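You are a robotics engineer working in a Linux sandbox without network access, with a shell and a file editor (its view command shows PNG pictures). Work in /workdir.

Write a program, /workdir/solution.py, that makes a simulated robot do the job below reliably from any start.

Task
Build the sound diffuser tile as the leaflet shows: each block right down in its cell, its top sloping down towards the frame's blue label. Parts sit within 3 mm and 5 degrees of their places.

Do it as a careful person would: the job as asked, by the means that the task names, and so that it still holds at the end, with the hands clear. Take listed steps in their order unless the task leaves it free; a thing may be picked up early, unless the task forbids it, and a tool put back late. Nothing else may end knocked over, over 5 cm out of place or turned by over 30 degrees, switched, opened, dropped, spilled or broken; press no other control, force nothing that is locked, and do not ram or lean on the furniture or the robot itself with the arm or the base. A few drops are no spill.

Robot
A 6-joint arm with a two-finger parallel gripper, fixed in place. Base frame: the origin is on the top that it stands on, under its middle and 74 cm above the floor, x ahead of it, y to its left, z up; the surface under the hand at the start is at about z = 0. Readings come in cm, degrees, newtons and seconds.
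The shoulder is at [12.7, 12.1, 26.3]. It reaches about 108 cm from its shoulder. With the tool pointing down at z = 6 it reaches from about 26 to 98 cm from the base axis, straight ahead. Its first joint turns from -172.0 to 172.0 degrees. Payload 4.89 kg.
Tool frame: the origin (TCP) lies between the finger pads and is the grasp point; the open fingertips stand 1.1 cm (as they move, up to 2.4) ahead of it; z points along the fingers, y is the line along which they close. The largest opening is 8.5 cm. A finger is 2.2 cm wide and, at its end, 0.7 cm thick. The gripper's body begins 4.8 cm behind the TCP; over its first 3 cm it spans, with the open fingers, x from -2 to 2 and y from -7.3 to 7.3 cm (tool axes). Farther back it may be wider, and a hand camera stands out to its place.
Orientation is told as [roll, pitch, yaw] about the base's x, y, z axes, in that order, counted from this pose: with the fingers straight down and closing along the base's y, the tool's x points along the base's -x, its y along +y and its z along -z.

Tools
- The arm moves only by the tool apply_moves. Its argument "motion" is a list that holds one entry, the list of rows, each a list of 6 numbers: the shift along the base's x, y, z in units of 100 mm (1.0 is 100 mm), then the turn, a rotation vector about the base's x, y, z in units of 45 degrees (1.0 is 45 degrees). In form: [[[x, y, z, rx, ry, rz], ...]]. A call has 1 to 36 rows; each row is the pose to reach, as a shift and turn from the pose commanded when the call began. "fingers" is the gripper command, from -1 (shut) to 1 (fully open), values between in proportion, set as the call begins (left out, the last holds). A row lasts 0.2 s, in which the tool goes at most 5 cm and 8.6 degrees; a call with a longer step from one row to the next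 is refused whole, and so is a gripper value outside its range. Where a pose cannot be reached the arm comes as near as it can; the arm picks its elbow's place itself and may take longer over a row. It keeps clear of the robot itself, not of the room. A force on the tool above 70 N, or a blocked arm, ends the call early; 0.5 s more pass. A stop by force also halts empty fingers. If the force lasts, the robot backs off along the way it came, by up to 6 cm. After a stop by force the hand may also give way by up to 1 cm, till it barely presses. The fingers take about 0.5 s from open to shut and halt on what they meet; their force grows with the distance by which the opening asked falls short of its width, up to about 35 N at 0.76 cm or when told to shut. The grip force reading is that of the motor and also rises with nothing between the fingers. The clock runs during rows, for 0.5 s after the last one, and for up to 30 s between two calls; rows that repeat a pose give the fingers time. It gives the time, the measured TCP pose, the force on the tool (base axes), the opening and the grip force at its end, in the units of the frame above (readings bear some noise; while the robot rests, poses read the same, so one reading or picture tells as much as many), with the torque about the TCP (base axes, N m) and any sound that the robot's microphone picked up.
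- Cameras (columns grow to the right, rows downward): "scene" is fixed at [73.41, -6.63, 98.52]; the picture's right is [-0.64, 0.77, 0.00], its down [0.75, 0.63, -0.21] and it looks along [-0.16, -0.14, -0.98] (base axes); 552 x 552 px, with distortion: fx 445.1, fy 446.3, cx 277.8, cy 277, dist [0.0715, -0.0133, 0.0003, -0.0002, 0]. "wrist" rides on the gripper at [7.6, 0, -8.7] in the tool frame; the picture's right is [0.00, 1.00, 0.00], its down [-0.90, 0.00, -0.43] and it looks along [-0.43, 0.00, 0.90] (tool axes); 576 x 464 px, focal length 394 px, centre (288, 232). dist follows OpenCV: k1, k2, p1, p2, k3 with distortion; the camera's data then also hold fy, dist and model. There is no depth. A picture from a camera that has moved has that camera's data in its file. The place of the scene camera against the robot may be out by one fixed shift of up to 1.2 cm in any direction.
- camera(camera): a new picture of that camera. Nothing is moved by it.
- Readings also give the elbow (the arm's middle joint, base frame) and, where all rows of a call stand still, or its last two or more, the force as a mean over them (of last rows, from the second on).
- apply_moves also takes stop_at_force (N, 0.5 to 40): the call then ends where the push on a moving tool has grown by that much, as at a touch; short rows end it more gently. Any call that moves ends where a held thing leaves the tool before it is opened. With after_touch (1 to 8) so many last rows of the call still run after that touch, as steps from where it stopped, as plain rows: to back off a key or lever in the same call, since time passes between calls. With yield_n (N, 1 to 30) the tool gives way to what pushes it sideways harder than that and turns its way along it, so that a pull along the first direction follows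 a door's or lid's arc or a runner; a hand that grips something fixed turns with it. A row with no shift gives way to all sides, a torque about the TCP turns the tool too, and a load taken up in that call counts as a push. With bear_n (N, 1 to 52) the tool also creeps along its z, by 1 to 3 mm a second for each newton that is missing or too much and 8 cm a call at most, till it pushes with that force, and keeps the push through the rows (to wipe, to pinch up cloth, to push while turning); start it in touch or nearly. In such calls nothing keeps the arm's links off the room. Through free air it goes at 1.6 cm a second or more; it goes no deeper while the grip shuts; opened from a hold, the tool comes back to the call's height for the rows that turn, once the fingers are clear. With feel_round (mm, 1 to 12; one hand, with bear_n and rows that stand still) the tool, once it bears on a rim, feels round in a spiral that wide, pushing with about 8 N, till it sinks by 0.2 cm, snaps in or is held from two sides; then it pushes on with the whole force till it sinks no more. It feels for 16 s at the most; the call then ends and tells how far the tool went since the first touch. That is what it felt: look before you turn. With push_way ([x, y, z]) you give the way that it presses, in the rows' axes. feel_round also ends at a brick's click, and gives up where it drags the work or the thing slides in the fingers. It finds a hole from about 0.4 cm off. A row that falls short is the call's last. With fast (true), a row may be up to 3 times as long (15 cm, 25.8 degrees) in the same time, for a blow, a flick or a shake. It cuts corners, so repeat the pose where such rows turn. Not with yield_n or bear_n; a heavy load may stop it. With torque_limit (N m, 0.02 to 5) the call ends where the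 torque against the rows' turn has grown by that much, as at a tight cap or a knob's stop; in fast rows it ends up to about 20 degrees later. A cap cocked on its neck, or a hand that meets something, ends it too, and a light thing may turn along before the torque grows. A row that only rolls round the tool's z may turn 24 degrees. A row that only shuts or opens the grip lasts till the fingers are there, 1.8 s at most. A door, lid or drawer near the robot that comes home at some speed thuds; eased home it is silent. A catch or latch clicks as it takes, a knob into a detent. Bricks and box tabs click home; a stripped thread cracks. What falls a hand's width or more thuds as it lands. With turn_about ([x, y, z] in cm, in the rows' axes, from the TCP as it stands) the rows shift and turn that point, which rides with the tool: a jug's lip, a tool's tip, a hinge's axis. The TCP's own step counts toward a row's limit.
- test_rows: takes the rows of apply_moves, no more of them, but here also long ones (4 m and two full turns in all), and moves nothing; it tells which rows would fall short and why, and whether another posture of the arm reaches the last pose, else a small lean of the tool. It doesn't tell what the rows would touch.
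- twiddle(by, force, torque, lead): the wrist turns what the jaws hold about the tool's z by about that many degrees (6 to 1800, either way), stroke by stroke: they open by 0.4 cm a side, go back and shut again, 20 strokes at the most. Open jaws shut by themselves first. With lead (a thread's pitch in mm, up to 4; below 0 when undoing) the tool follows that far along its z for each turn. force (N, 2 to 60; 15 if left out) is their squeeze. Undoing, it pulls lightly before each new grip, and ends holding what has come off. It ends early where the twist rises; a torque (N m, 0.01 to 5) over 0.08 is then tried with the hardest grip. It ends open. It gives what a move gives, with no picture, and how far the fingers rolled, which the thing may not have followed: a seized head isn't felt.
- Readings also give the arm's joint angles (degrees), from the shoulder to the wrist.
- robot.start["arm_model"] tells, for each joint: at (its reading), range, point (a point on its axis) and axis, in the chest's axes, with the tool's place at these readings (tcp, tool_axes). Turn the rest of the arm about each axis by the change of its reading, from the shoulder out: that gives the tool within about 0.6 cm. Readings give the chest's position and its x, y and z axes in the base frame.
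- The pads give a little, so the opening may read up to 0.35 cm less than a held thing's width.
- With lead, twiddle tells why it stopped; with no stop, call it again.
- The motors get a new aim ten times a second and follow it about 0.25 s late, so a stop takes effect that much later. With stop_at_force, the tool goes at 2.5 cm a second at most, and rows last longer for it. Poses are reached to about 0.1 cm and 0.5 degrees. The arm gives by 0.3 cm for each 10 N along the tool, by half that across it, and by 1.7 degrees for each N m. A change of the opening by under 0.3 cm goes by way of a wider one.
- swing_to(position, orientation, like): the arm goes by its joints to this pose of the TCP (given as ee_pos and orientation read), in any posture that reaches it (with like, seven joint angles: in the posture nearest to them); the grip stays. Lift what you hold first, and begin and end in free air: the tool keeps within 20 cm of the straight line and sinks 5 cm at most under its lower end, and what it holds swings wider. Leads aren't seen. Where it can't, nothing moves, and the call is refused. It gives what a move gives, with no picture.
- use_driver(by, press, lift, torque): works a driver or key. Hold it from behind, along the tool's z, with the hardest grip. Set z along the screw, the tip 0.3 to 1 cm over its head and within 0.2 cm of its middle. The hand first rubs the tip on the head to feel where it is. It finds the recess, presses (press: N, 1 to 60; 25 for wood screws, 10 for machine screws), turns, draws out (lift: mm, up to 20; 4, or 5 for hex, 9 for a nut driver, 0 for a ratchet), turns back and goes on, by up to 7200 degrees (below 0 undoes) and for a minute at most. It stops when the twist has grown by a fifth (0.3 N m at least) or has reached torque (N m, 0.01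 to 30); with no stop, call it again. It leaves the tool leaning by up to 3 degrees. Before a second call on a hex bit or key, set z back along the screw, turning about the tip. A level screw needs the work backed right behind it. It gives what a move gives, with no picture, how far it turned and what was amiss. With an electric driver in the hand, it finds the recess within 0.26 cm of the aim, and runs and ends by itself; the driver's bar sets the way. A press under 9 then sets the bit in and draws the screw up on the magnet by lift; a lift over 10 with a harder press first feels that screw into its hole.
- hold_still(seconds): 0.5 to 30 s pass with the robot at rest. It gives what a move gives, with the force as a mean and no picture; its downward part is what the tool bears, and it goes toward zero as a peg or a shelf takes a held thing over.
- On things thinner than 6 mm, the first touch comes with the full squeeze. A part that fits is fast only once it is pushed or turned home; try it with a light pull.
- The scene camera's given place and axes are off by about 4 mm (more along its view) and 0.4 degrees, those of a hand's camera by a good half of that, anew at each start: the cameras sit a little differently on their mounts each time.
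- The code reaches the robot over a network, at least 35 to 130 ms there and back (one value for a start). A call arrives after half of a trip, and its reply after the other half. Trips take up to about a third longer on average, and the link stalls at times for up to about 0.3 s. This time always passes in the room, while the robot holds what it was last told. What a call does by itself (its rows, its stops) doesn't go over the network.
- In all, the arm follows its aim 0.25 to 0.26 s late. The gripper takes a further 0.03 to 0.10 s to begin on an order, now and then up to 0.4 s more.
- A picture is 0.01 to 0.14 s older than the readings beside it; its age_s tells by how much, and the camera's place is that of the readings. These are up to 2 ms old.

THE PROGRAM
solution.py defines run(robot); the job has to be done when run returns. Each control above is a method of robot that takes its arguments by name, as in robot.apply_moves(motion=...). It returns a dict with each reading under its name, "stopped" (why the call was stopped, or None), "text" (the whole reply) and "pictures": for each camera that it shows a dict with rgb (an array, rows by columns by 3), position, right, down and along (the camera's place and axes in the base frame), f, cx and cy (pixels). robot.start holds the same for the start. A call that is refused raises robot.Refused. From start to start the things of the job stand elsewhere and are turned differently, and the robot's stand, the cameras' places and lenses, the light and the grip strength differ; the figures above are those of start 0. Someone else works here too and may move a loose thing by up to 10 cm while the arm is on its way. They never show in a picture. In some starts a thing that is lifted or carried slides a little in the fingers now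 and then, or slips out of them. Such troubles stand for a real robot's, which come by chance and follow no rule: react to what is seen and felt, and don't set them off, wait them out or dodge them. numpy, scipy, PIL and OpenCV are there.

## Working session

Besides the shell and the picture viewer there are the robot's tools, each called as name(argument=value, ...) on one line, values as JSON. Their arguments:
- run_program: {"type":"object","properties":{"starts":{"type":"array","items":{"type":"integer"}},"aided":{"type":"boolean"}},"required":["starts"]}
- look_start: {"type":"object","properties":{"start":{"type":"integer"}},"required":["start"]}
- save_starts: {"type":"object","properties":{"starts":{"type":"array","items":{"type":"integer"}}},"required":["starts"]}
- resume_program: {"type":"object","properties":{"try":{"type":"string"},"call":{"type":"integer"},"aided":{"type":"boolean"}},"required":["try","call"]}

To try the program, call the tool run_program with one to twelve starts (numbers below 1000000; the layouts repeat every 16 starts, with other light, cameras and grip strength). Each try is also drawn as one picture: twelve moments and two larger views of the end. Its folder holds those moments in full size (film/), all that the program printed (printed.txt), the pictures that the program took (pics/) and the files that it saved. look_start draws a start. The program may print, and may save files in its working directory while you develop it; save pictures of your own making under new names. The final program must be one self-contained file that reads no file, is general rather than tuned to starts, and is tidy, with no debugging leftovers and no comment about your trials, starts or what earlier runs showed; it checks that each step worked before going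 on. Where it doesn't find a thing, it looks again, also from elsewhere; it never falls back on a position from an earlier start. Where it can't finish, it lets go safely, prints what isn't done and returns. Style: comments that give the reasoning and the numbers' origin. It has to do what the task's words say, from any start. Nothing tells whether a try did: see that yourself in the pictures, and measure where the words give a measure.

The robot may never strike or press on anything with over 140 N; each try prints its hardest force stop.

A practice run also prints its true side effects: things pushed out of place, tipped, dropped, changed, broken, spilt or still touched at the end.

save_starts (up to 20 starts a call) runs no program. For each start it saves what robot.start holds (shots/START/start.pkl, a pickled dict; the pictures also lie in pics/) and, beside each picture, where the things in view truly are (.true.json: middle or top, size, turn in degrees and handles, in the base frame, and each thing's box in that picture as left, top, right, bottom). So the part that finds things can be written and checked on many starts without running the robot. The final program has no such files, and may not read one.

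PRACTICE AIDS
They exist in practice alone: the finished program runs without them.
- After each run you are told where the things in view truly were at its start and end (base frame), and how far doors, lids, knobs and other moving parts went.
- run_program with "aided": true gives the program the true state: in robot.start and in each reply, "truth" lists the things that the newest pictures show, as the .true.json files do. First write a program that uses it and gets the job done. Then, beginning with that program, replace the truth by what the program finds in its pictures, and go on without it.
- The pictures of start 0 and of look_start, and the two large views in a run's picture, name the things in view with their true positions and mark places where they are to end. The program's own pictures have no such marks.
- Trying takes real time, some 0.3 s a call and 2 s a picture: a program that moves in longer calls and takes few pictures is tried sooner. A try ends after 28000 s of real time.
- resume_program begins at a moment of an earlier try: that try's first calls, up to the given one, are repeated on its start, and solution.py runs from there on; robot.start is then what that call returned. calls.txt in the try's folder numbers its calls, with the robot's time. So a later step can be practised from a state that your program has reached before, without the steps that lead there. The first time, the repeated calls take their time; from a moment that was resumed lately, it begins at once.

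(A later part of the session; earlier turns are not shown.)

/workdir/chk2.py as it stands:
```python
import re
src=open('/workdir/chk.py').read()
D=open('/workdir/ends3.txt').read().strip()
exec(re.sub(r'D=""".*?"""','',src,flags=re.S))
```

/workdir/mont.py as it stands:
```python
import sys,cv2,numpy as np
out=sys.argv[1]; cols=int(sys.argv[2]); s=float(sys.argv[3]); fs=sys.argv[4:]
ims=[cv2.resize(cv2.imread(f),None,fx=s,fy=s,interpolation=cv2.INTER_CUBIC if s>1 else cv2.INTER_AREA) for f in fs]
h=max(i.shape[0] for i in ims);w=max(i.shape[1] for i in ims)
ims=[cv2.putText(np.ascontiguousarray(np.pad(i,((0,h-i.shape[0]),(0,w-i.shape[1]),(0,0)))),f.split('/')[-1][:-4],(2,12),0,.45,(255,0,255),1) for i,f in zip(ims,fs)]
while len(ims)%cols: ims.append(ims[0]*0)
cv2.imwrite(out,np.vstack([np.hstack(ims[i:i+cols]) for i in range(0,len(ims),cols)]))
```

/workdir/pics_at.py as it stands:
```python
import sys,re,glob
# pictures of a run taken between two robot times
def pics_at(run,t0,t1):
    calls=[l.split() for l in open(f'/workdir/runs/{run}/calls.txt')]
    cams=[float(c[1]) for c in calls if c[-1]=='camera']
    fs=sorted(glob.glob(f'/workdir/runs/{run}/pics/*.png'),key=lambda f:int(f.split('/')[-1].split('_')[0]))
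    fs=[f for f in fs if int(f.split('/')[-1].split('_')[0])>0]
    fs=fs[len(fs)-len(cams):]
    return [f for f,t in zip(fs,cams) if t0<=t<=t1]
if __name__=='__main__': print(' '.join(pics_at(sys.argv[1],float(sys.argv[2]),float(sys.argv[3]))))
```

run_program(starts=[224,225,226,227,228,229,230,231])

```text
start 224: the program ran to its end; ended at 431 s after 192 calls; force stops 0; side effects: none; picture: runs/043_start224/film.png
truly, at the start (base frame, cm): diffuser frame middle [61.9, -28.7, 1.3], turned 178.0 degrees; short diffuser block middle [81.6, -28.3, 2.3], turned -55.0 degrees; short diffuser block middle [33.1, -18.1, 2.3], turned -162.0 degrees; medium diffuser block middle [46.2, -17.1, 3.5], turned 7.0 degrees; medium diffuser block middle [77.6, -12.1, 3.5], turned 60.0 degrees; medium diffuser block middle [45.9, -42.9, 3.5], turned 83.0 degrees; tall diffuser block middle [80.0, -42.1, 4.8], turned -92.0 degrees; tall diffuser block middle [24.5, -27.3, 4.8], turned 172.0 degrees; tall diffuser block middle [90.3, -33.4, 4.8], turned -40.0 degrees; tallest diffuser block middle [34.1, -31.4, 6.0], turned 173.0 degrees; tallest diffuser block middle [92.3, -23.9, 6.0], turned 81.0 degrees
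truly, at the end (base frame, cm): diffuser frame middle [61.9, -28.4, 1.3], turned 178.0 degrees; short diffuser block middle [64.1, -33.4, 3.4], turned 178.0 degrees; short diffuser block middle [64.5, -23.7, 3.4], turned 178.0 degrees; medium diffuser block middle [54.4, -33.0, 4.6], turned 178.0 degrees; medium diffuser block middle [69.4, -23.9, 4.6], turned 178.0 degrees; medium diffuser block middle [59.4, -28.3, 4.6], turned 178.0 degrees; tall diffuser block middle [69.0, -33.6, 5.9], turned 178.0 degrees; tall diffuser block middle [54.6, -28.1, 5.9], turned 178.0 degrees; tall diffuser block middle [59.6, -23.4, 5.9], turned 178.0 degrees; tallest diffuser block middle [59.3, -33.2, 7.1], turned 178.0 degrees; tallest diffuser block middle [64.3, -28.5, 7.1], turned 178.0 degrees; leaflet middle [63.2, -57.2, 20.3], turned -179.0 degrees
The tile is built.

start 225: the program ran to its end; ended at 452 s after 208 calls; force stops 0; side effects: none; picture: runs/043_start225/film.png
truly, at the start (base frame, cm): diffuser frame middle [57.7, -34.8, 1.3], turned 162.0 degrees; short diffuser block middle [63.6, -14.5, 2.3], turned -103.0 degrees; short diffuser block middle [33.9, -12.3, 2.3], turned -159.0 degrees; medium diffuser block middle [51.2, -15.7, 3.5], turned -12.0 degrees; medium diffuser block middle [90.8, -24.1, 3.5], turned -108.0 degrees; medium diffuser block middle [37.1, -30.9, 3.5], turned 105.0 degrees; tall diffuser block middle [82.6, -32.4, 4.8], turned -64.0 degrees; tall diffuser block middle [29.9, -33.6, 4.8], turned -8.0 degrees; tall diffuser block middle [85.7, -40.1, 4.8], turned -34.0 degrees; tallest diffuser block middle [33.5, -42.6, 6.0], turned 137.0 degrees; tallest diffuser block middle [98.1, -36.1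, 6.0], turned 147.0 degrees; valve shield middle [10.7, -37.5, 2.7], turned 0.0 degrees; output valve middle [11.4, -29.0, 5.5], turned -180.0 degrees; valve shield middle [3.7, -37.5, 2.7], turned 0.0 degrees; rectifier valve middle [5.2, -29.0, 5.7], turned -180.0 degrees; output valve middle [-1.0, -29.0, 5.5], turned -180.0 degrees
truly, at the end (base frame, cm): diffuser frame middle [57.9, -34.7, 1.3], turned 163.0 degrees; short diffuser block middle [58.8, -40.1, 3.4], turned 163.0 degrees; short diffuser block middle [61.7, -30.8, 3.4], turned 163.0 degrees; medium diffuser block middle [49.5, -37.2, 4.6], turned 163.0 degrees; medium diffuser block middle [66.4, -32.3, 4.6], turned 162.0 degrees; medium diffuser block middle [55.6, -34.0, 4.6], turned 162.0 degrees; tall diffuser block middle [63.4, -41.6, 5.9], turned 162.0 degrees; tall diffuser block middle [57.0, -29.3, 5.9], turned 163.0 degrees; tall diffuser block middle [51.0, -32.5, 5.9], turned 163.0 degrees; tallest diffuser block middle [54.2, -38.7, 7.1], turned 162.0 degrees; tallest diffuser block middle [60.3, -35.4, 7.1], turned 163.0 degrees; leaflet middle [58.1, -57.7, 20.3], turned -179.0 degrees
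The tile is built.

start 226: the program ran to its end; ended at 573 s after 231 calls; force stops 0; side effects: none; picture: runs/043_start226/film.png
truly, at the start (base frame, cm): diffuser frame middle [55.5, -33.4, 1.3], turned 176.0 degrees; short diffuser block middle [70.4, -11.3, 2.3], turned -84.0 degrees; short diffuser block middle [43.1, -10.9, 2.3], turned -173.0 degrees; medium diffuser block middle [49.2, -19.6, 3.5], turned 1.0 degrees; medium diffuser block middle [80.6, -5.7, 3.5], turned -102.0 degrees; medium diffuser block middle [36.6, -31.2, 3.5], turned 63.0 degrees; tall diffuser block middle [72.9, -39.0, 4.8], turned 82.0 degrees; tall diffuser block middle [27.0, -41.5, 4.8], turned -61.0 degrees; tall diffuser block middle [83.7, -42.5, 4.8], turned -10.0 degrees; tallest diffuser block middle [36.9, -40.1, 6.0], turned -36.0 degrees; tallest diffuser block middle [88.3, -29.4, 6.0], turned -64.0 degrees; valve shield middle [10.7, -37.5, 2.7], turned 0.0 degrees; output valve middle [11.4, -29.0, 5.5], turned -180.0 degrees; valve shield middle [3.7, -37.5, 2.7], turned 0.0 degrees; rectifier valve middle [5.2, -29.0, 5.7], turned -180.0 degrees; valve shield middle [-3.3, -37.5, 2.7], turned 0.0 degrees
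truly, at the end (base frame, cm): diffuser frame middle [55.5, -33.2, 1.3], turned 176.0 degrees; short diffuser block middle [58.3, -28.5, 3.4], turned 176.0 degrees; short diffuser block middle [57.6, -38.2, 3.4], turned 176.0 degrees; medium diffuser block middle [47.9, -37.6, 4.6], turned 176.0 degrees; medium diffuser block middle [53.0, -33.0, 4.6], turned 176.0 degrees; medium diffuser block middle [63.1, -28.8, 4.6], turned 176.0 degrees; tall diffuser block middle [62.5, -38.6, 5.9], turned 176.0 degrees; tall diffuser block middle [48.2, -32.7, 5.9], turned 176.0 degrees; tall diffuser block middle [53.4, -28.1, 5.9], turned 176.0 degrees; tallest diffuser block middle [52.7, -37.9, 7.1], turned 176.0 degrees; tallest diffuser block middle [57.9, -33.3, 7.1], turned 176.0 degrees; leaflet middle [58.4, -57.2, 20.3], turned -179.0 degrees
Looking again: a teal block is not where it was.
The tile is built.

start 227: the program ran to its end; ended at 724 s after 285 calls; force stops 0; side effects: none; picture: runs/043_start227/film.png
truly, at the start (base frame, cm): diffuser frame middle [14.2, -57.0, 1.3], turned 137.0 degrees; short diffuser block middle [32.7, -41.3, 2.3], turned -113.0 degrees; short diffuser block middle [10.4, -30.5, 2.3], turned 104.0 degrees; medium diffuser block middle [24.1, -31.8, 3.5], turned -51.0 degrees; medium diffuser block middle [42.4, -65.6, 3.5], turned 0.0 degrees; medium diffuser block middle [4.0, -34.9, 3.5], turned 58.0 degrees; tall diffuser block middle [27.3, -65.9, 4.8], turned 134.0 degrees; tall diffuser block middle [-10.1, -27.3, 4.8], turned 17.0 degrees; tall diffuser block middle [31.9, -71.9, 4.8], turned 36.0 degrees; tallest diffuser block middle [-6.7, -44.8, 6.0], turned 108.0 degrees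; tallest diffuser block middle [32.3, -80.8, 6.0], turned -38.0 degrees
truly, at the end (base frame, cm): diffuser frame middle [14.3, -56.9, 1.3], turned 137.0 degrees; short diffuser block middle [12.7, -62.2, 3.4], turned 137.0 degrees; short diffuser block middle [19.4, -55.0, 3.4], turned 137.0 degrees; medium diffuser block middle [12.5, -55.3, 4.6], turned 137.0 degrees; medium diffuser block middle [23.0, -58.3, 4.6], turned 138.0 degrees; medium diffuser block middle [5.6, -55.5, 4.6], turned 137.0 degrees; tall diffuser block middle [16.3, -65.5, 5.9], turned 137.0 degrees; tall diffuser block middle [8.9, -52.0, 5.9], turned 137.0 degrees; tall diffuser block middle [15.8, -51.7, 5.9], turned 137.0 degrees; tallest diffuser block middle [9.1, -58.8, 7.1], turned 137.0 degrees; tallest diffuser block middle [16.1, -58.6, 7.1], turned 137.0 degrees; leaflet middle [-2.2, -71.5, 20.3], turned 135.0 degrees
Looking again: the block was lost in lifting it.
Looking again: the block was lost in lifting it.
The tile is built.

start 228: the program ran to its end; ended at 531 s after 241 calls; force stops 0; side effects: none; picture: runs/043_start228/film.png
truly, at the start (base frame, cm): diffuser frame middle [35.7, -42.7, 1.3], turned 174.0 degrees; short diffuser block middle [24.0, -24.7, 2.3], turned -23.0 degrees; short diffuser block middle [23.3, -72.0, 2.3], turned -66.0 degrees; medium diffuser block middle [11.7, -50.0, 3.5], turned 113.0 degrees; medium diffuser block middle [15.9, -30.3, 3.5], turned 156.0 degrees; medium diffuser block middle [34.4, -56.7, 3.5], turned 159.0 degrees; tall diffuser block middle [35.5, -25.5, 4.8], turned 43.0 degrees; tall diffuser block middle [48.4, -72.2, 4.8], turned 39.0 degrees; tall diffuser block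 middle [49.0, -15.2, 4.8], turned -83.0 degrees; tallest diffuser block middle [39.9, -64.8, 6.0], turned -116.0 degrees; tallest diffuser block middle [32.9, -11.9, 6.0], turned -153.0 degrees; leaflet middle [57.6, -41.2, 20.3], turned -87.0 degrees
truly, at the end (base frame, cm): diffuser frame middle [34.8, -42.6, 1.3], turned -169.0 degrees; short diffuser block middle [38.1, -47.0, 3.4], turned -169.0 degrees; short diffuser block middle [36.3, -37.4, 3.4], turned -169.0 degrees; medium diffuser block middle [41.1, -36.5, 4.6], turned -169.0 degrees; medium diffuser block middle [32.4, -43.1, 4.6], turned -169.0 degrees; medium diffuser block middle [28.5, -48.8, 4.6], turned -169.0 degrees; tall diffuser block middle [31.5, -38.3, 5.9], turned -169.0 degrees; tall diffuser block middle [27.6, -44.0, 5.9], turned -169.0 degrees; tall diffuser block middle [42.9, -46.1, 5.9], turned -169.0 degrees; tallest diffuser block middle [37.2, -42.2, 7.1], turned -169.0 degrees; tallest diffuser block middle [33.3, -47.9, 7.1], turned -169.0 degrees; leaflet middle [57.6, -41.2, 20.3], turned -87.0 degrees
Looking again: the block was lost in lifting it.
The tile is built.

start 229: the program ran to its end; ended at 528 s after 225 calls; force stops 0; side effects: none; picture: runs/043_start229/film.png
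truly, at the start (base frame, cm): diffuser frame middle [55.8, -41.3, 1.3], turned 3.0 degrees; short diffuser block middle [81.8, -24.9, 2.3], turned -120.0 degrees; short diffuser block middle [30.4, -24.1, 2.3], turned 167.0 degrees; medium diffuser block middle [47.9, -19.9, 3.5], turned 41.0 degrees; medium diffuser block middle [85.9, -8.2, 3.5], turned 95.0 degrees; medium diffuser block middle [39.7, -23.9, 3.5], turned 75.0 degrees; tall diffuser block middle [72.7, -33.5, 4.8], turned 44.0 degrees; tall diffuser block middle [26.7, -33.6, 4.8], turned 161.0 degrees; tall diffuser block middle [81.2, -42.5, 4.8], turned 42.0 degrees; tallest diffuser block middle [32.6, -46.3, 6.0], turned 20.0 degrees; tallest diffuser block middle [89.3, -40.3, 6.0], turned -60.0 degrees; valve shield middle [10.7, -37.5, 2.7], turned 0.0 degrees; output valve middle [11.4, -29.0, 5.5], turned -180.0 degrees; valve shield middle [3.7, -37.5, 2.7], turned 0.0 degrees; rectifier valve middle [5.2, -29.0, 5.7], turned -180.0 degrees; leaflet middle [58.0, -57.4, 20.3], turned -180.0 degrees
truly, at the end (base frame, cm): diffuser frame middle [55.6, -37.7, 1.3], turned -4.0 degrees; short diffuser block middle [52.9, -42.4, 3.4], turned -5.0 degrees; short diffuser block middle [53.6, -32.7, 3.4], turned -5.0 degrees; medium diffuser block middle [63.3, -33.4, 4.6], turned -4.0 degrees; medium diffuser block middle [48.0, -42.0, 4.6], turned -5.0 degrees; medium diffuser block middle [58.1, -37.9, 4.6], turned -5.0 degrees; tall diffuser block middle [48.7, -32.2, 5.9], turned -4.0 degrees; tall diffuser block middle [57.7, -42.8, 5.9], turned -4.0 degrees; tall diffuser block middle [62.9, -38.3, 5.9], turned -4.0 degrees; tallest diffuser block middle [58.4, -33.0, 7.1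], turned -5.0 degrees; tallest diffuser block middle [53.2, -37.5, 7.1], turned -4.0 degrees; leaflet middle [58.0, -57.4, 20.3], turned -180.0 degrees
The tile is built.

start 230: the program ran to its end; ended at 648 s after 258 calls; force stops 0; side effects: none; picture: runs/043_start230/film.png
truly, at the start (base frame, cm): diffuser frame middle [68.1, -34.8, 1.3], turned 35.0 degrees; short diffuser block middle [74.7, -14.5, 2.3], turned -94.0 degrees; short diffuser block middle [38.1, -20.7, 2.3], turned 148.0 degrees; medium diffuser block middle [62.3, -14.7, 3.5], turned 9.0 degrees; medium diffuser block middle [88.7, -10.4, 3.5], turned -114.0 degrees; medium diffuser block middle [47.1, -23.4, 3.5], turned 83.0 degrees; tall diffuser block middle [93.3, -29.2, 4.8], turned -44.0 degrees; tall diffuser block middle [33.1, -36.1, 4.8], turned -97.0 degrees; tall diffuser block middle [87.6, -39.5, 4.8], turned 23.0 degrees; tallest diffuser block middle [41.6, -31.3, 6.0], turned 170.0 degrees; tallest diffuser block middle [101.0, -38.4, 6.0], turned 34.0 degrees; output valve middle [21.4, -29.0, 5.5], turned 180.0 degrees; valve shield middle [20.7, -37.5, 2.7], turned 0.0 degrees; rectifier valve middle [15.2, -29.0, 5.7], turned -180.0 degrees; small valve middle [18.4, -23.0, 3.9], turned 180.0 degrees; valve shield middle [13.7, -37.5, 2.7], turned 0.0 degrees
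truly, at the end (base frame, cm): diffuser frame middle [68.7, -34.1, 1.3], turned 28.0 degrees; short diffuser block middle [64.3, -31.0, 3.4], turned 28.0 degrees; short diffuser block middle [68.9, -39.5, 3.4], turned 28.0 degrees; medium diffuser block middle [72.8, -26.3, 4.6], turned 28.0 degrees; medium diffuser block middle [64.6, -41.8, 4.6], turned 28.0 degrees; medium diffuser block middle [70.9, -33.0, 4.6], turned 29.0 degrees; tall diffuser block middle [73.3, -37.2, 5.9], turned 28.0 degrees; tall diffuser block middle [75.2, -30.6, 5.9], turned 28.0 degrees; tall diffuser block middle [60.0, -33.2, 5.9], turned 29.0 degrees; tallest diffuser block middle [68.6, -28.6, 7.1], turned 29.0 degrees; tallest diffuser block middle [66.6, -35.2, 7.1], turned 28.0 degrees; leaflet middle [68.6, -56.8, 20.3], turned -180.0 degrees
Looking again: a yellow block is not where it was.
Looking again: the block doesn't sit right in its cell.
The tile is built.

start 231: the program ran to its end; ended at 586 s after 233 calls; force stops 0; side effects: none; picture: runs/043_start231/film.png
truly, at the start (base frame, cm): diffuser frame middle [67.7, -35.8, 1.3], turned -98.0 degrees; short diffuser block middle [84.2, -23.1, 2.3], turned -118.0 degrees; short diffuser block middle [38.4, -23.2, 2.3], turned -151.0 degrees; medium diffuser block middle [51.5, -22.6, 3.5], turned 38.0 degrees; medium diffuser block middle [81.3, -7.5, 3.5], turned 167.0 degrees; medium diffuser block middle [48.5, -33.9, 3.5], turned 161.0 degrees; tall diffuser block middle [84.0, -39.3, 4.8], turned -161.0 degrees; tall diffuser block middle [40.4, -31.7, 4.8], turned 38.0 degrees; tall diffuser block middle [92.0, -33.1, 4.8], turned 19.0 degrees; tallest diffuser block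 middle [45.3, -41.8, 6.0], turned 174.0 degrees; tallest diffuser block middle [97.3, -25.5, 6.0], turned -144.0 degrees
truly, at the end (base frame, cm): diffuser frame middle [67.7, -34.7, 1.3], turned -83.0 degrees; short diffuser block middle [72.2, -31.7, 3.4], turned -83.0 degrees; short diffuser block middle [62.6, -32.9, 3.4], turned -83.0 degrees; medium diffuser block middle [68.0, -37.1, 4.6], turned -83.0 degrees; medium diffuser block middle [61.9, -28.1, 4.6], turned -83.0 degrees; medium diffuser block middle [73.4, -41.3, 4.6], turned -83.0 degrees; tall diffuser block middle [71.6, -26.8, 5.9], turned -83.0 degrees; tall diffuser block middle [63.2, -37.7, 5.9], turned -82.0 degrees; tall diffuser block middle [68.6, -41.9, 5.9], turned -83.0 degrees; tallest diffuser block middle [72.9, -36.5, 7.1], turned -83.0 degrees; tallest diffuser block middle [67.4, -32.3, 7.1], turned -83.0 degrees; leaflet middle [67.8, -56.8, 20.3], turned 179.0 degrees
Looking again: the block slipped out.
The tile is built.
```

```bash
cd /workdir; md5sum solution.py final_candidate3.py; cat >> ends3.txt <<'E'
224|61.9 -28.4 178|64.1 -33.4 3.4 178 64.5 -23.7 3.4 178 54.4 -33.0 4.6 178 69.4 -23.9 4.6 178 59.4 -28.3 4.6 178 69.0 -33.6 5.9 178 54.6 -28.1 5.9 178 59.6 -23.4 5.9 178 59.3 -33.2 7.1 178 64.3 -28.5 7.1 178
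225|57.9 -34.7 163|58.8 -40.1 3.4 163 61.7 -30.8 3.4 163 49.5 -37.2 4.6 163 66.4 -32.3 4.6 162 55.6 -34.0 4.6 162 63.4 -41.6 5.9 162 57.0 -29.3 5.9 163 51.0 -32.5 5.9 163 54.2 -38.7 7.1 162 60.3 -35.4 7.1 163
226|55.5 -33.2 176|58.3 -28.5 3.4 176 57.6 -38.2 3.4 176 47.9 -37.6 4.6 176 53.0 -33.0 4.6 176 63.1 -28.8 4.6 176 62.5 -38.6 5.9 176 48.2 -32.7 5.9 176 53.4 -28.1 5.9 176 52.7 -37.9 7.1 176 57.9 -33.3 7.1 176
227|14.3 -56.9 137|12.7 -62.2 3.4 137 19.4 -55.0 3.4 137 12.5 -55.3 4.6 137 23.0 -58.3 4.6 138 5.6 -55.5 4.6 137 16.3 -65.5 5.9 137 8.9 -52.0 5.9 137 15.8 -51.7 5.9 137 9.1 -58.8 7.1 137 16.1 -58.6 7.1 137
228|34.8 -42.6 -169|38.1 -47.0 3.4 -169 36.3 -37.4 3.4 -169 41.1 -36.5 4.6 -169 32.4 -43.1 4.6 -169 28.5 -48.8 4.6 -169 31.5 -38.3 5.9 -169 27.6 -44.0 5.9 -169 42.9 -46.1 5.9 -169 37.2 -42.2 7.1 -169 33.3 -47.9 7.1 -169
229|55.6 -37.7 -4|52.9 -42.4 3.4 -5 53.6 -32.7 3.4 -5 63.3 -33.4 4.6 -4 48.0 -42.0 4.6 -5 58.1 -37.9 4.6 -5 48.7 -32.2 5.9 -4 57.7 -42.8 5.9 -4 62.9 -38.3 5.9 -4 58.4 -33.0 7.1 -5 53.2 -37.5 7.1 -4
230|68.7 -34.1 28|64.3 -31.0 3.4 28 68.9 -39.5 3.4 28 72.8 -26.3 4.6 28 64.6 -41.8 4.6 28 70.9 -33.0 4.6 29 73.3 -37.2 5.9 28 75.2 -30.6 5.9 28 60.0 -33.2 5.9 29 68.6 -28.6 7.1 29 66.6 -35.2 7.1 28
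231|67.7 -34.7 -83|72.2 -31.7 3.4 -83 62.6 -32.9 3.4 -83 68.0 -37.1 4.6 -83 61.9 -28.1 4.6 -83 73.4 -41.3 4.6 -83 71.6 -26.8 5.9 -83 63.2 -37.7 5.9 -82 68.6 -41.9 5.9 -83 72.9 -36.5 7.1 -83 67.4 -32.3 7.1 -83
E
python chk2.py; cat runs/04[23]_*/printed.txt | sort | uniq -c; awk '{printf "%s:%s%s ", $1,$2,substr($4,1,1)}' runs/043_start230/calls.txt | fold -w 200
```

```text
5078b38747374f3d506ff59830958f45  solution.py
5078b38747374f3d506ff59830958f45  final_candidate3.py
216 True off 0.8 mm z 0.0 turn 1
217 True off 1.1 mm z 0.0 turn 1
218 True off 0.9 mm z 0.0 turn 1
219 True off 1.3 mm z 0.0 turn 1
220 True off 0.9 mm z 0.0 turn 1
221 True off 1.3 mm z 0.0 turn 0
222 True off 1.6 mm z 0.0 turn 0
223 True off 1.6 mm z 0.0 turn 1
224 True off 1.2 mm z 0.0 turn 0
225 True off 1.5 mm z 0.0 turn 1
226 True off 0.8 mm z 0.0 turn 0
227 True off 1.0 mm z 0.0 turn 1
228 True off 1.1 mm z 0.0 turn 0
229 True off 1.4 mm z 0.0 turn 1
230 True off 1.7 mm z 0.0 turn 1
231 True off 1.0 mm z 0.0 turn 1
      1 Looking again: a teal block is not where it was.
      2 Looking again: a yellow block is not where it was.
      1 Looking again: the block doesn't sit right in its cell.
      3 Looking again: the block slipped out.
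      4 Looking again: the block was lost in lifting it.
      1 Looking again: the fingers met something.
     16 The tile is built.
1:1.6a 2:4.2a 3:4.3c 4:8.5a 5:8.6c 6:11.9a 7:12.0c 8:15.1a 9:15.2c 10:19.1a 11:19.3c 12:23.2a 13:23.3c 14:27.5a 15:30.8a 16:30.9c 17:34.6a 18:34.8c 19:35.0c 20:38.1a 21:38.2c 22:42.4a 23:46.4a 24:46.5
c 25:46.7c 26:65.4a 27:67.0a 28:67.2c 29:68.7a 30:72.6a 31:72.7c 32:74.0a 33:75.6a 34:76.8a 35:78.8a 36:78.9c 37:81.5a 38:83.4a 39:83.5c 40:88.4a 41:92.0a 42:92.1c 43:94.8a 44:96.0a 45:97.2a 46:100.3a
 47:100.4c 48:100.6c 49:103.5a 50:103.7c 51:107.2a 52:107.3c 53:107.5c 54:124.7a 55:126.3a 56:126.4c 57:128.6a 58:132.4a 59:132.6c 60:133.9a 61:135.7a 62:138.7a 63:141.5a 64:145.6a 65:145.7c 66:150.9a
 67:153.5a 68:170.9a 69:172.8a 70:174.8a 71:174.9c 72:180.3a 73:184.5a 74:186.3a 75:186.4c 76:188.6a 77:192.4a 78:192.5c 79:194.0a 80:195.8a 81:200.5a 82:204.9a 83:209.0a 84:209.1c 85:214.0a 86:216.6a
 87:218.2a 88:220.2a 89:220.3c 90:223.6a 91:225.1a 92:225.2c 93:231.3a 94:234.9a 95:235.0c 96:236.8a 97:238.7a 98:241.5a 99:245.6a 100:245.7c 101:250.3a 102:253.0a 103:254.6a 104:256.6a 105:256.7c 106
:261.7a 107:263.2a 108:263.3c 109:265.4a 110:269.0a 111:269.1c 112:270.4a 113:272.2a 114:275.6a 115:277.5a 116:277.6c 117:283.2a 118:285.4a 119:288.0a 120:289.6a 121:291.7a 122:291.8c 123:295.3a 124:2
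95.4c 125:301.0a 126:304.6a 127:304.7c 128:306.6a 129:308.4a 130:311.6a 131:314.9a 132:317.8a 133:317.9c 134:323.6a 135:326.2a 136:343.8a 137:345.5a 138:347.5a 139:347.6c 140:351.3a 141:353.9a 142:354
.0c 143:356.9a 144:359.8a 145:359.9c 146:362.3a 147:366.2a 148:366.3c 149:366.5c 150:369.3a 151:369.4c 152:372.5a 153:372.6c 154:372.8c 155:401.2a 156:401.3c 157:406.0a 158:406.1c 159:411.1a 160:415.5
a 161:415.6c 162:417.6a 163:421.2a 164:421.4c 165:423.2a 166:425.0a 167:428.6a 168:431.6a 169:431.7c 170:438.6a 171:441.2a 172:443.3a 173:445.3a 174:445.4c 175:450.1a 176:454.5a 177:454.7c 178:460.6a 
179:464.2a 180:464.3c 181:466.1a 182:467.9a 183:471.8a 184:473.7a 185:473.8c 186:479.1a 187:482.3a 188:484.9a 189:486.6a 190:488.6a 191:488.8c 192:492.9a 193:493.0c 194:498.9a 195:502.5a 196:502.6c 19
7:504.4a 198:506.3a 199:509.3a 200:512.1a 201:512.2c 202:518.4a 203:521.9a 204:524.5a 205:526.2a 206:528.2a 207:528.4c 208:532.7a 209:536.5a 210:536.6c 211:538.7a 212:542.3a 213:542.4c 214:544.2a 215:
546.1a 216:550.3a 217:554.5a 218:554.7c 219:560.6a 220:564.4a 221:567.0a 222:568.6a 223:570.6a 224:570.8c 225:574.8a 226:574.9c 227:580.1a 228:583.7a 229:583.8c 230:585.6a 231:587.4a 232:590.9a 233:59
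5.0a 234:595.1c 235:600.3a 236:601.5a 237:603.6a 238:603.7c 239:606.8a 240:607.0c 241:608.5a 242:612.1a 243:612.2c 244:614.0a 245:615.9a 246:619.3a 247:619.4c 248:626.0a 249:629.0a 250:631.7a 251:633.
7a 252:635.8a 253:635.9c 254:638.2a 255:638.4c 256:643.1a 257:647.7a 258:647.8c 
```

View /workdir/runs/043_start230/film.png

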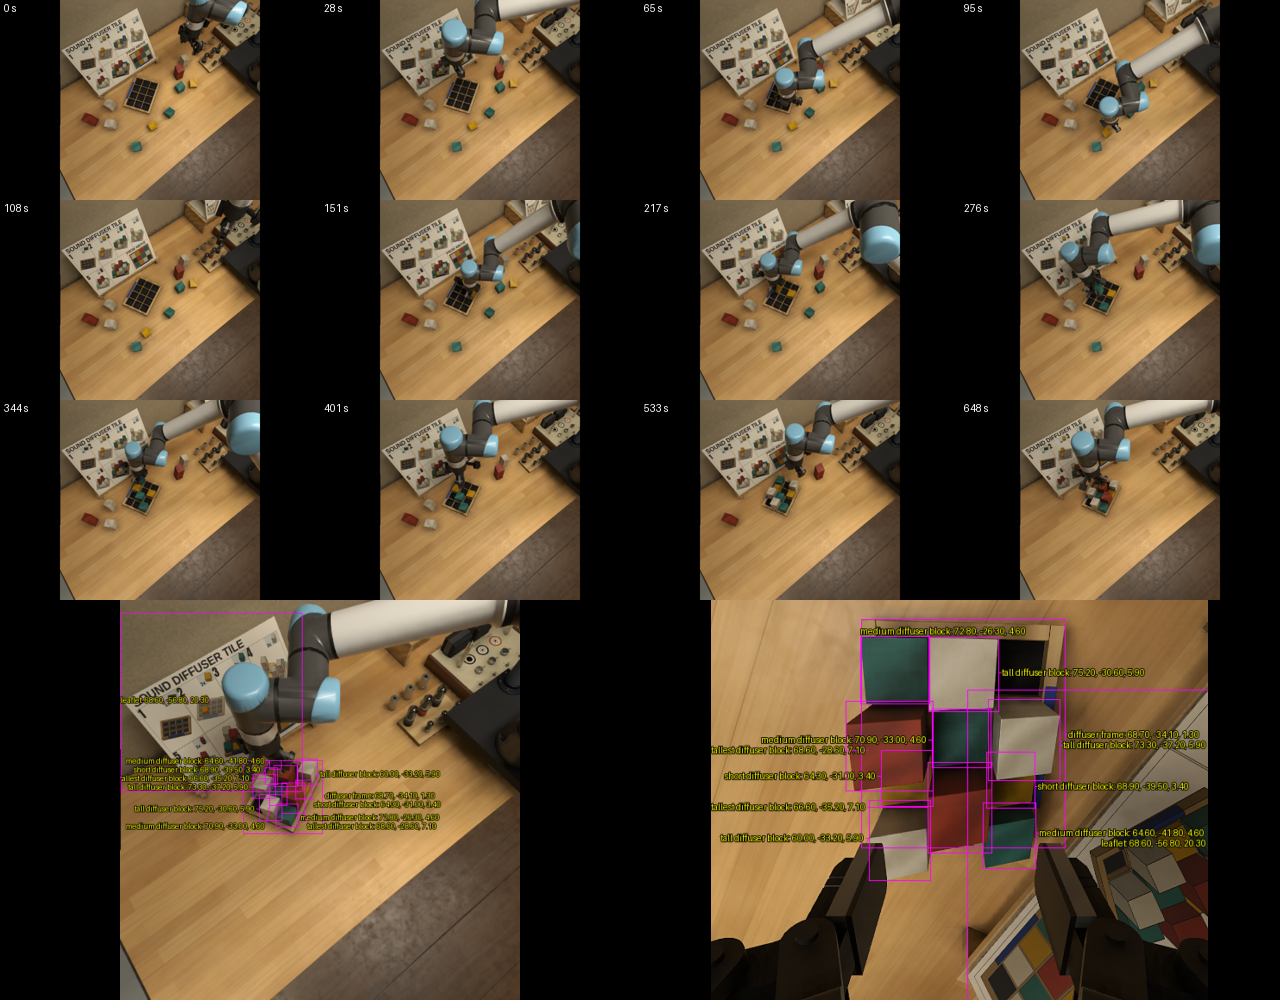

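```bash
cd /workdir; python mont.py v/a.png 4 0.62 $(python pics_at.py 043_start230 315 361) $(python pics_at.py 043_start230 400 423)
```

```text
(no output)
```

View /workdir/v/a.png

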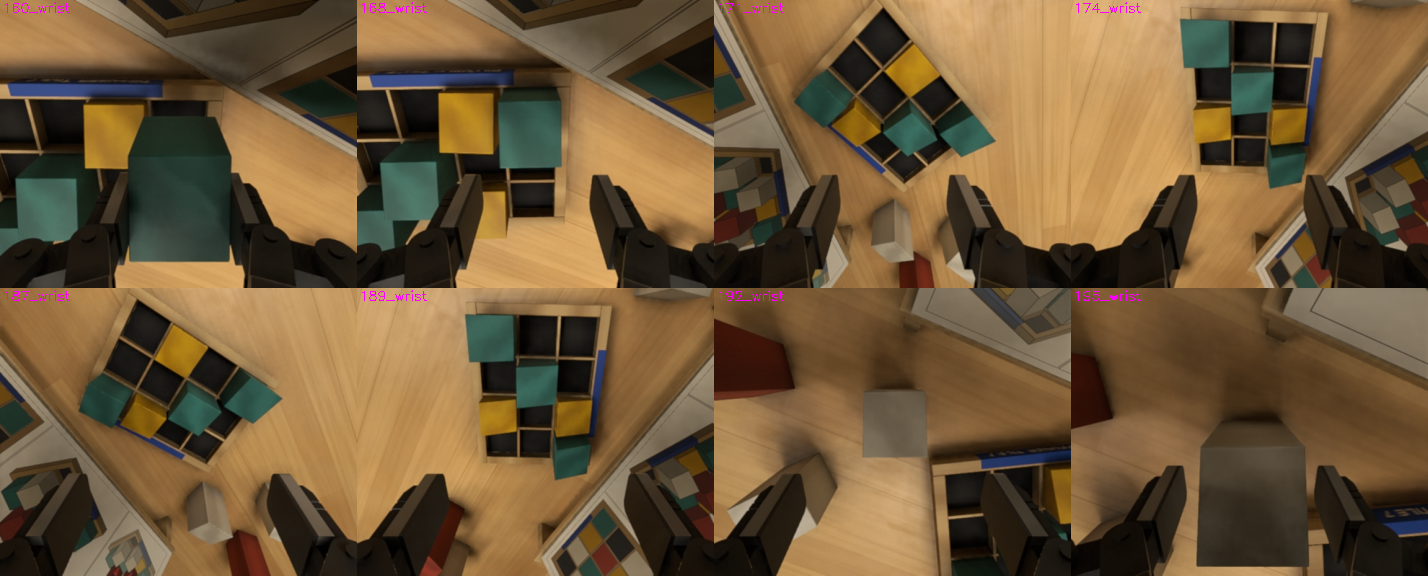

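```bash
cd /workdir; python -m py_compile solution.py && echo compiles; md5sum solution.py runs/042_start216/solution.py runs/043_start231/solution.py; grep -n -E "^(import|from) " solution.py; grep -n -i -E "note\(|truth|open\(|pickle|json|imread|imwrite|np\.load|np\.save|sleep|start [0-9]|layout|trial|earlier|debug" solution.py; diff final_candidate2.py solution.py | grep '^>' ; grep -c -E "slipped out|lost in lifting" runs/04[23]_*/printed.txt | grep -v ':0'
```

```text
compiles
5078b38747374f3d506ff59830958f45  solution.py
5078b38747374f3d506ff59830958f45  runs/042_start216/solution.py
5078b38747374f3d506ff59830958f45  runs/043_start231/solution.py
11:import itertools
12:from collections import namedtuple
13:from functools import lru_cache
15:import cv2
16:import numpy as np
17:from scipy.spatial.transform import Rotation
> MOST_SLIDE = 3.0  # of a block that is still held: about the length of the pads
>     def in_fingers(self, where, tool, tool_at_grip):
>         its colour. It may have slid down the length of the pads, at any tilt that the hand has had since
>         the grip. Seen from one side, a swung block looks much like a shifted one, so what its weight
>         doesn't explain counts against a pose."""
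>         pads = tool @ pose((0, 0, 1.2))
>         downs = unit(-np.linspace(tool_at_grip[2, :3], tool[2, :3], 9) * (1, 0, 1))
>         slides[:, :3] += np.linspace(-0.6, MOST_SLIDE, 150)[:, None] * RANDOM.choice(downs, 150)
>         slid = np.maximum(changes[:, :3, 3] @ downs.T, 0)
>         strayed = np.linalg.norm(changes[:, None, :3, 3] - slid[..., None] * downs, axis=2)
>         doubt = (0.02 * slid + 0.3 * strayed).min(1) + 0.015 * abs(turn_of(changes)[:, 1])
>         return fits[np.argmax(supports - doubt)]
> LIFT = 4.2  # after a grip; should the block slip out there, the fingers shut 0.5 cm above its high edge
>     empty, loaded = backed_off(tool, np.linspace(0, HOVER, 5)), raised(tool, np.linspace(0, LIFT, 3))
>         self.taken_from = self.tool_at_grip = None
>         self.held, self.width = Block(block.kind, inverse(arm.tool) @ where), grip.width
>         self.taken_from, self.tool_at_grip = where, arm.tool
>         if not arm.go(raised(arm.aim, LIFT), 1.0):
>         fit = BlockFit(self.held.kind, [view], where[:3, 3], [], [])
>         found, quality = fit.in_fingers(where, view.tool, self.tool_at_grip)
>         """Lowers the held block till it touches the bench. Where it touches early, it has slid, so it is
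>         measured again; in the end the touch is trusted, as far as a slide can explain it."""
>         for allowed in (0.6, 0.6, MOST_SLIDE):
>             if gap_between(self.carried().pose, goal) < allowed:
runs/042_start217/printed.txt:1
runs/042_start220/printed.txt:2
runs/043_start227/printed.txt:2
runs/043_start228/printed.txt:1
runs/043_start231/printed.txt:1
```

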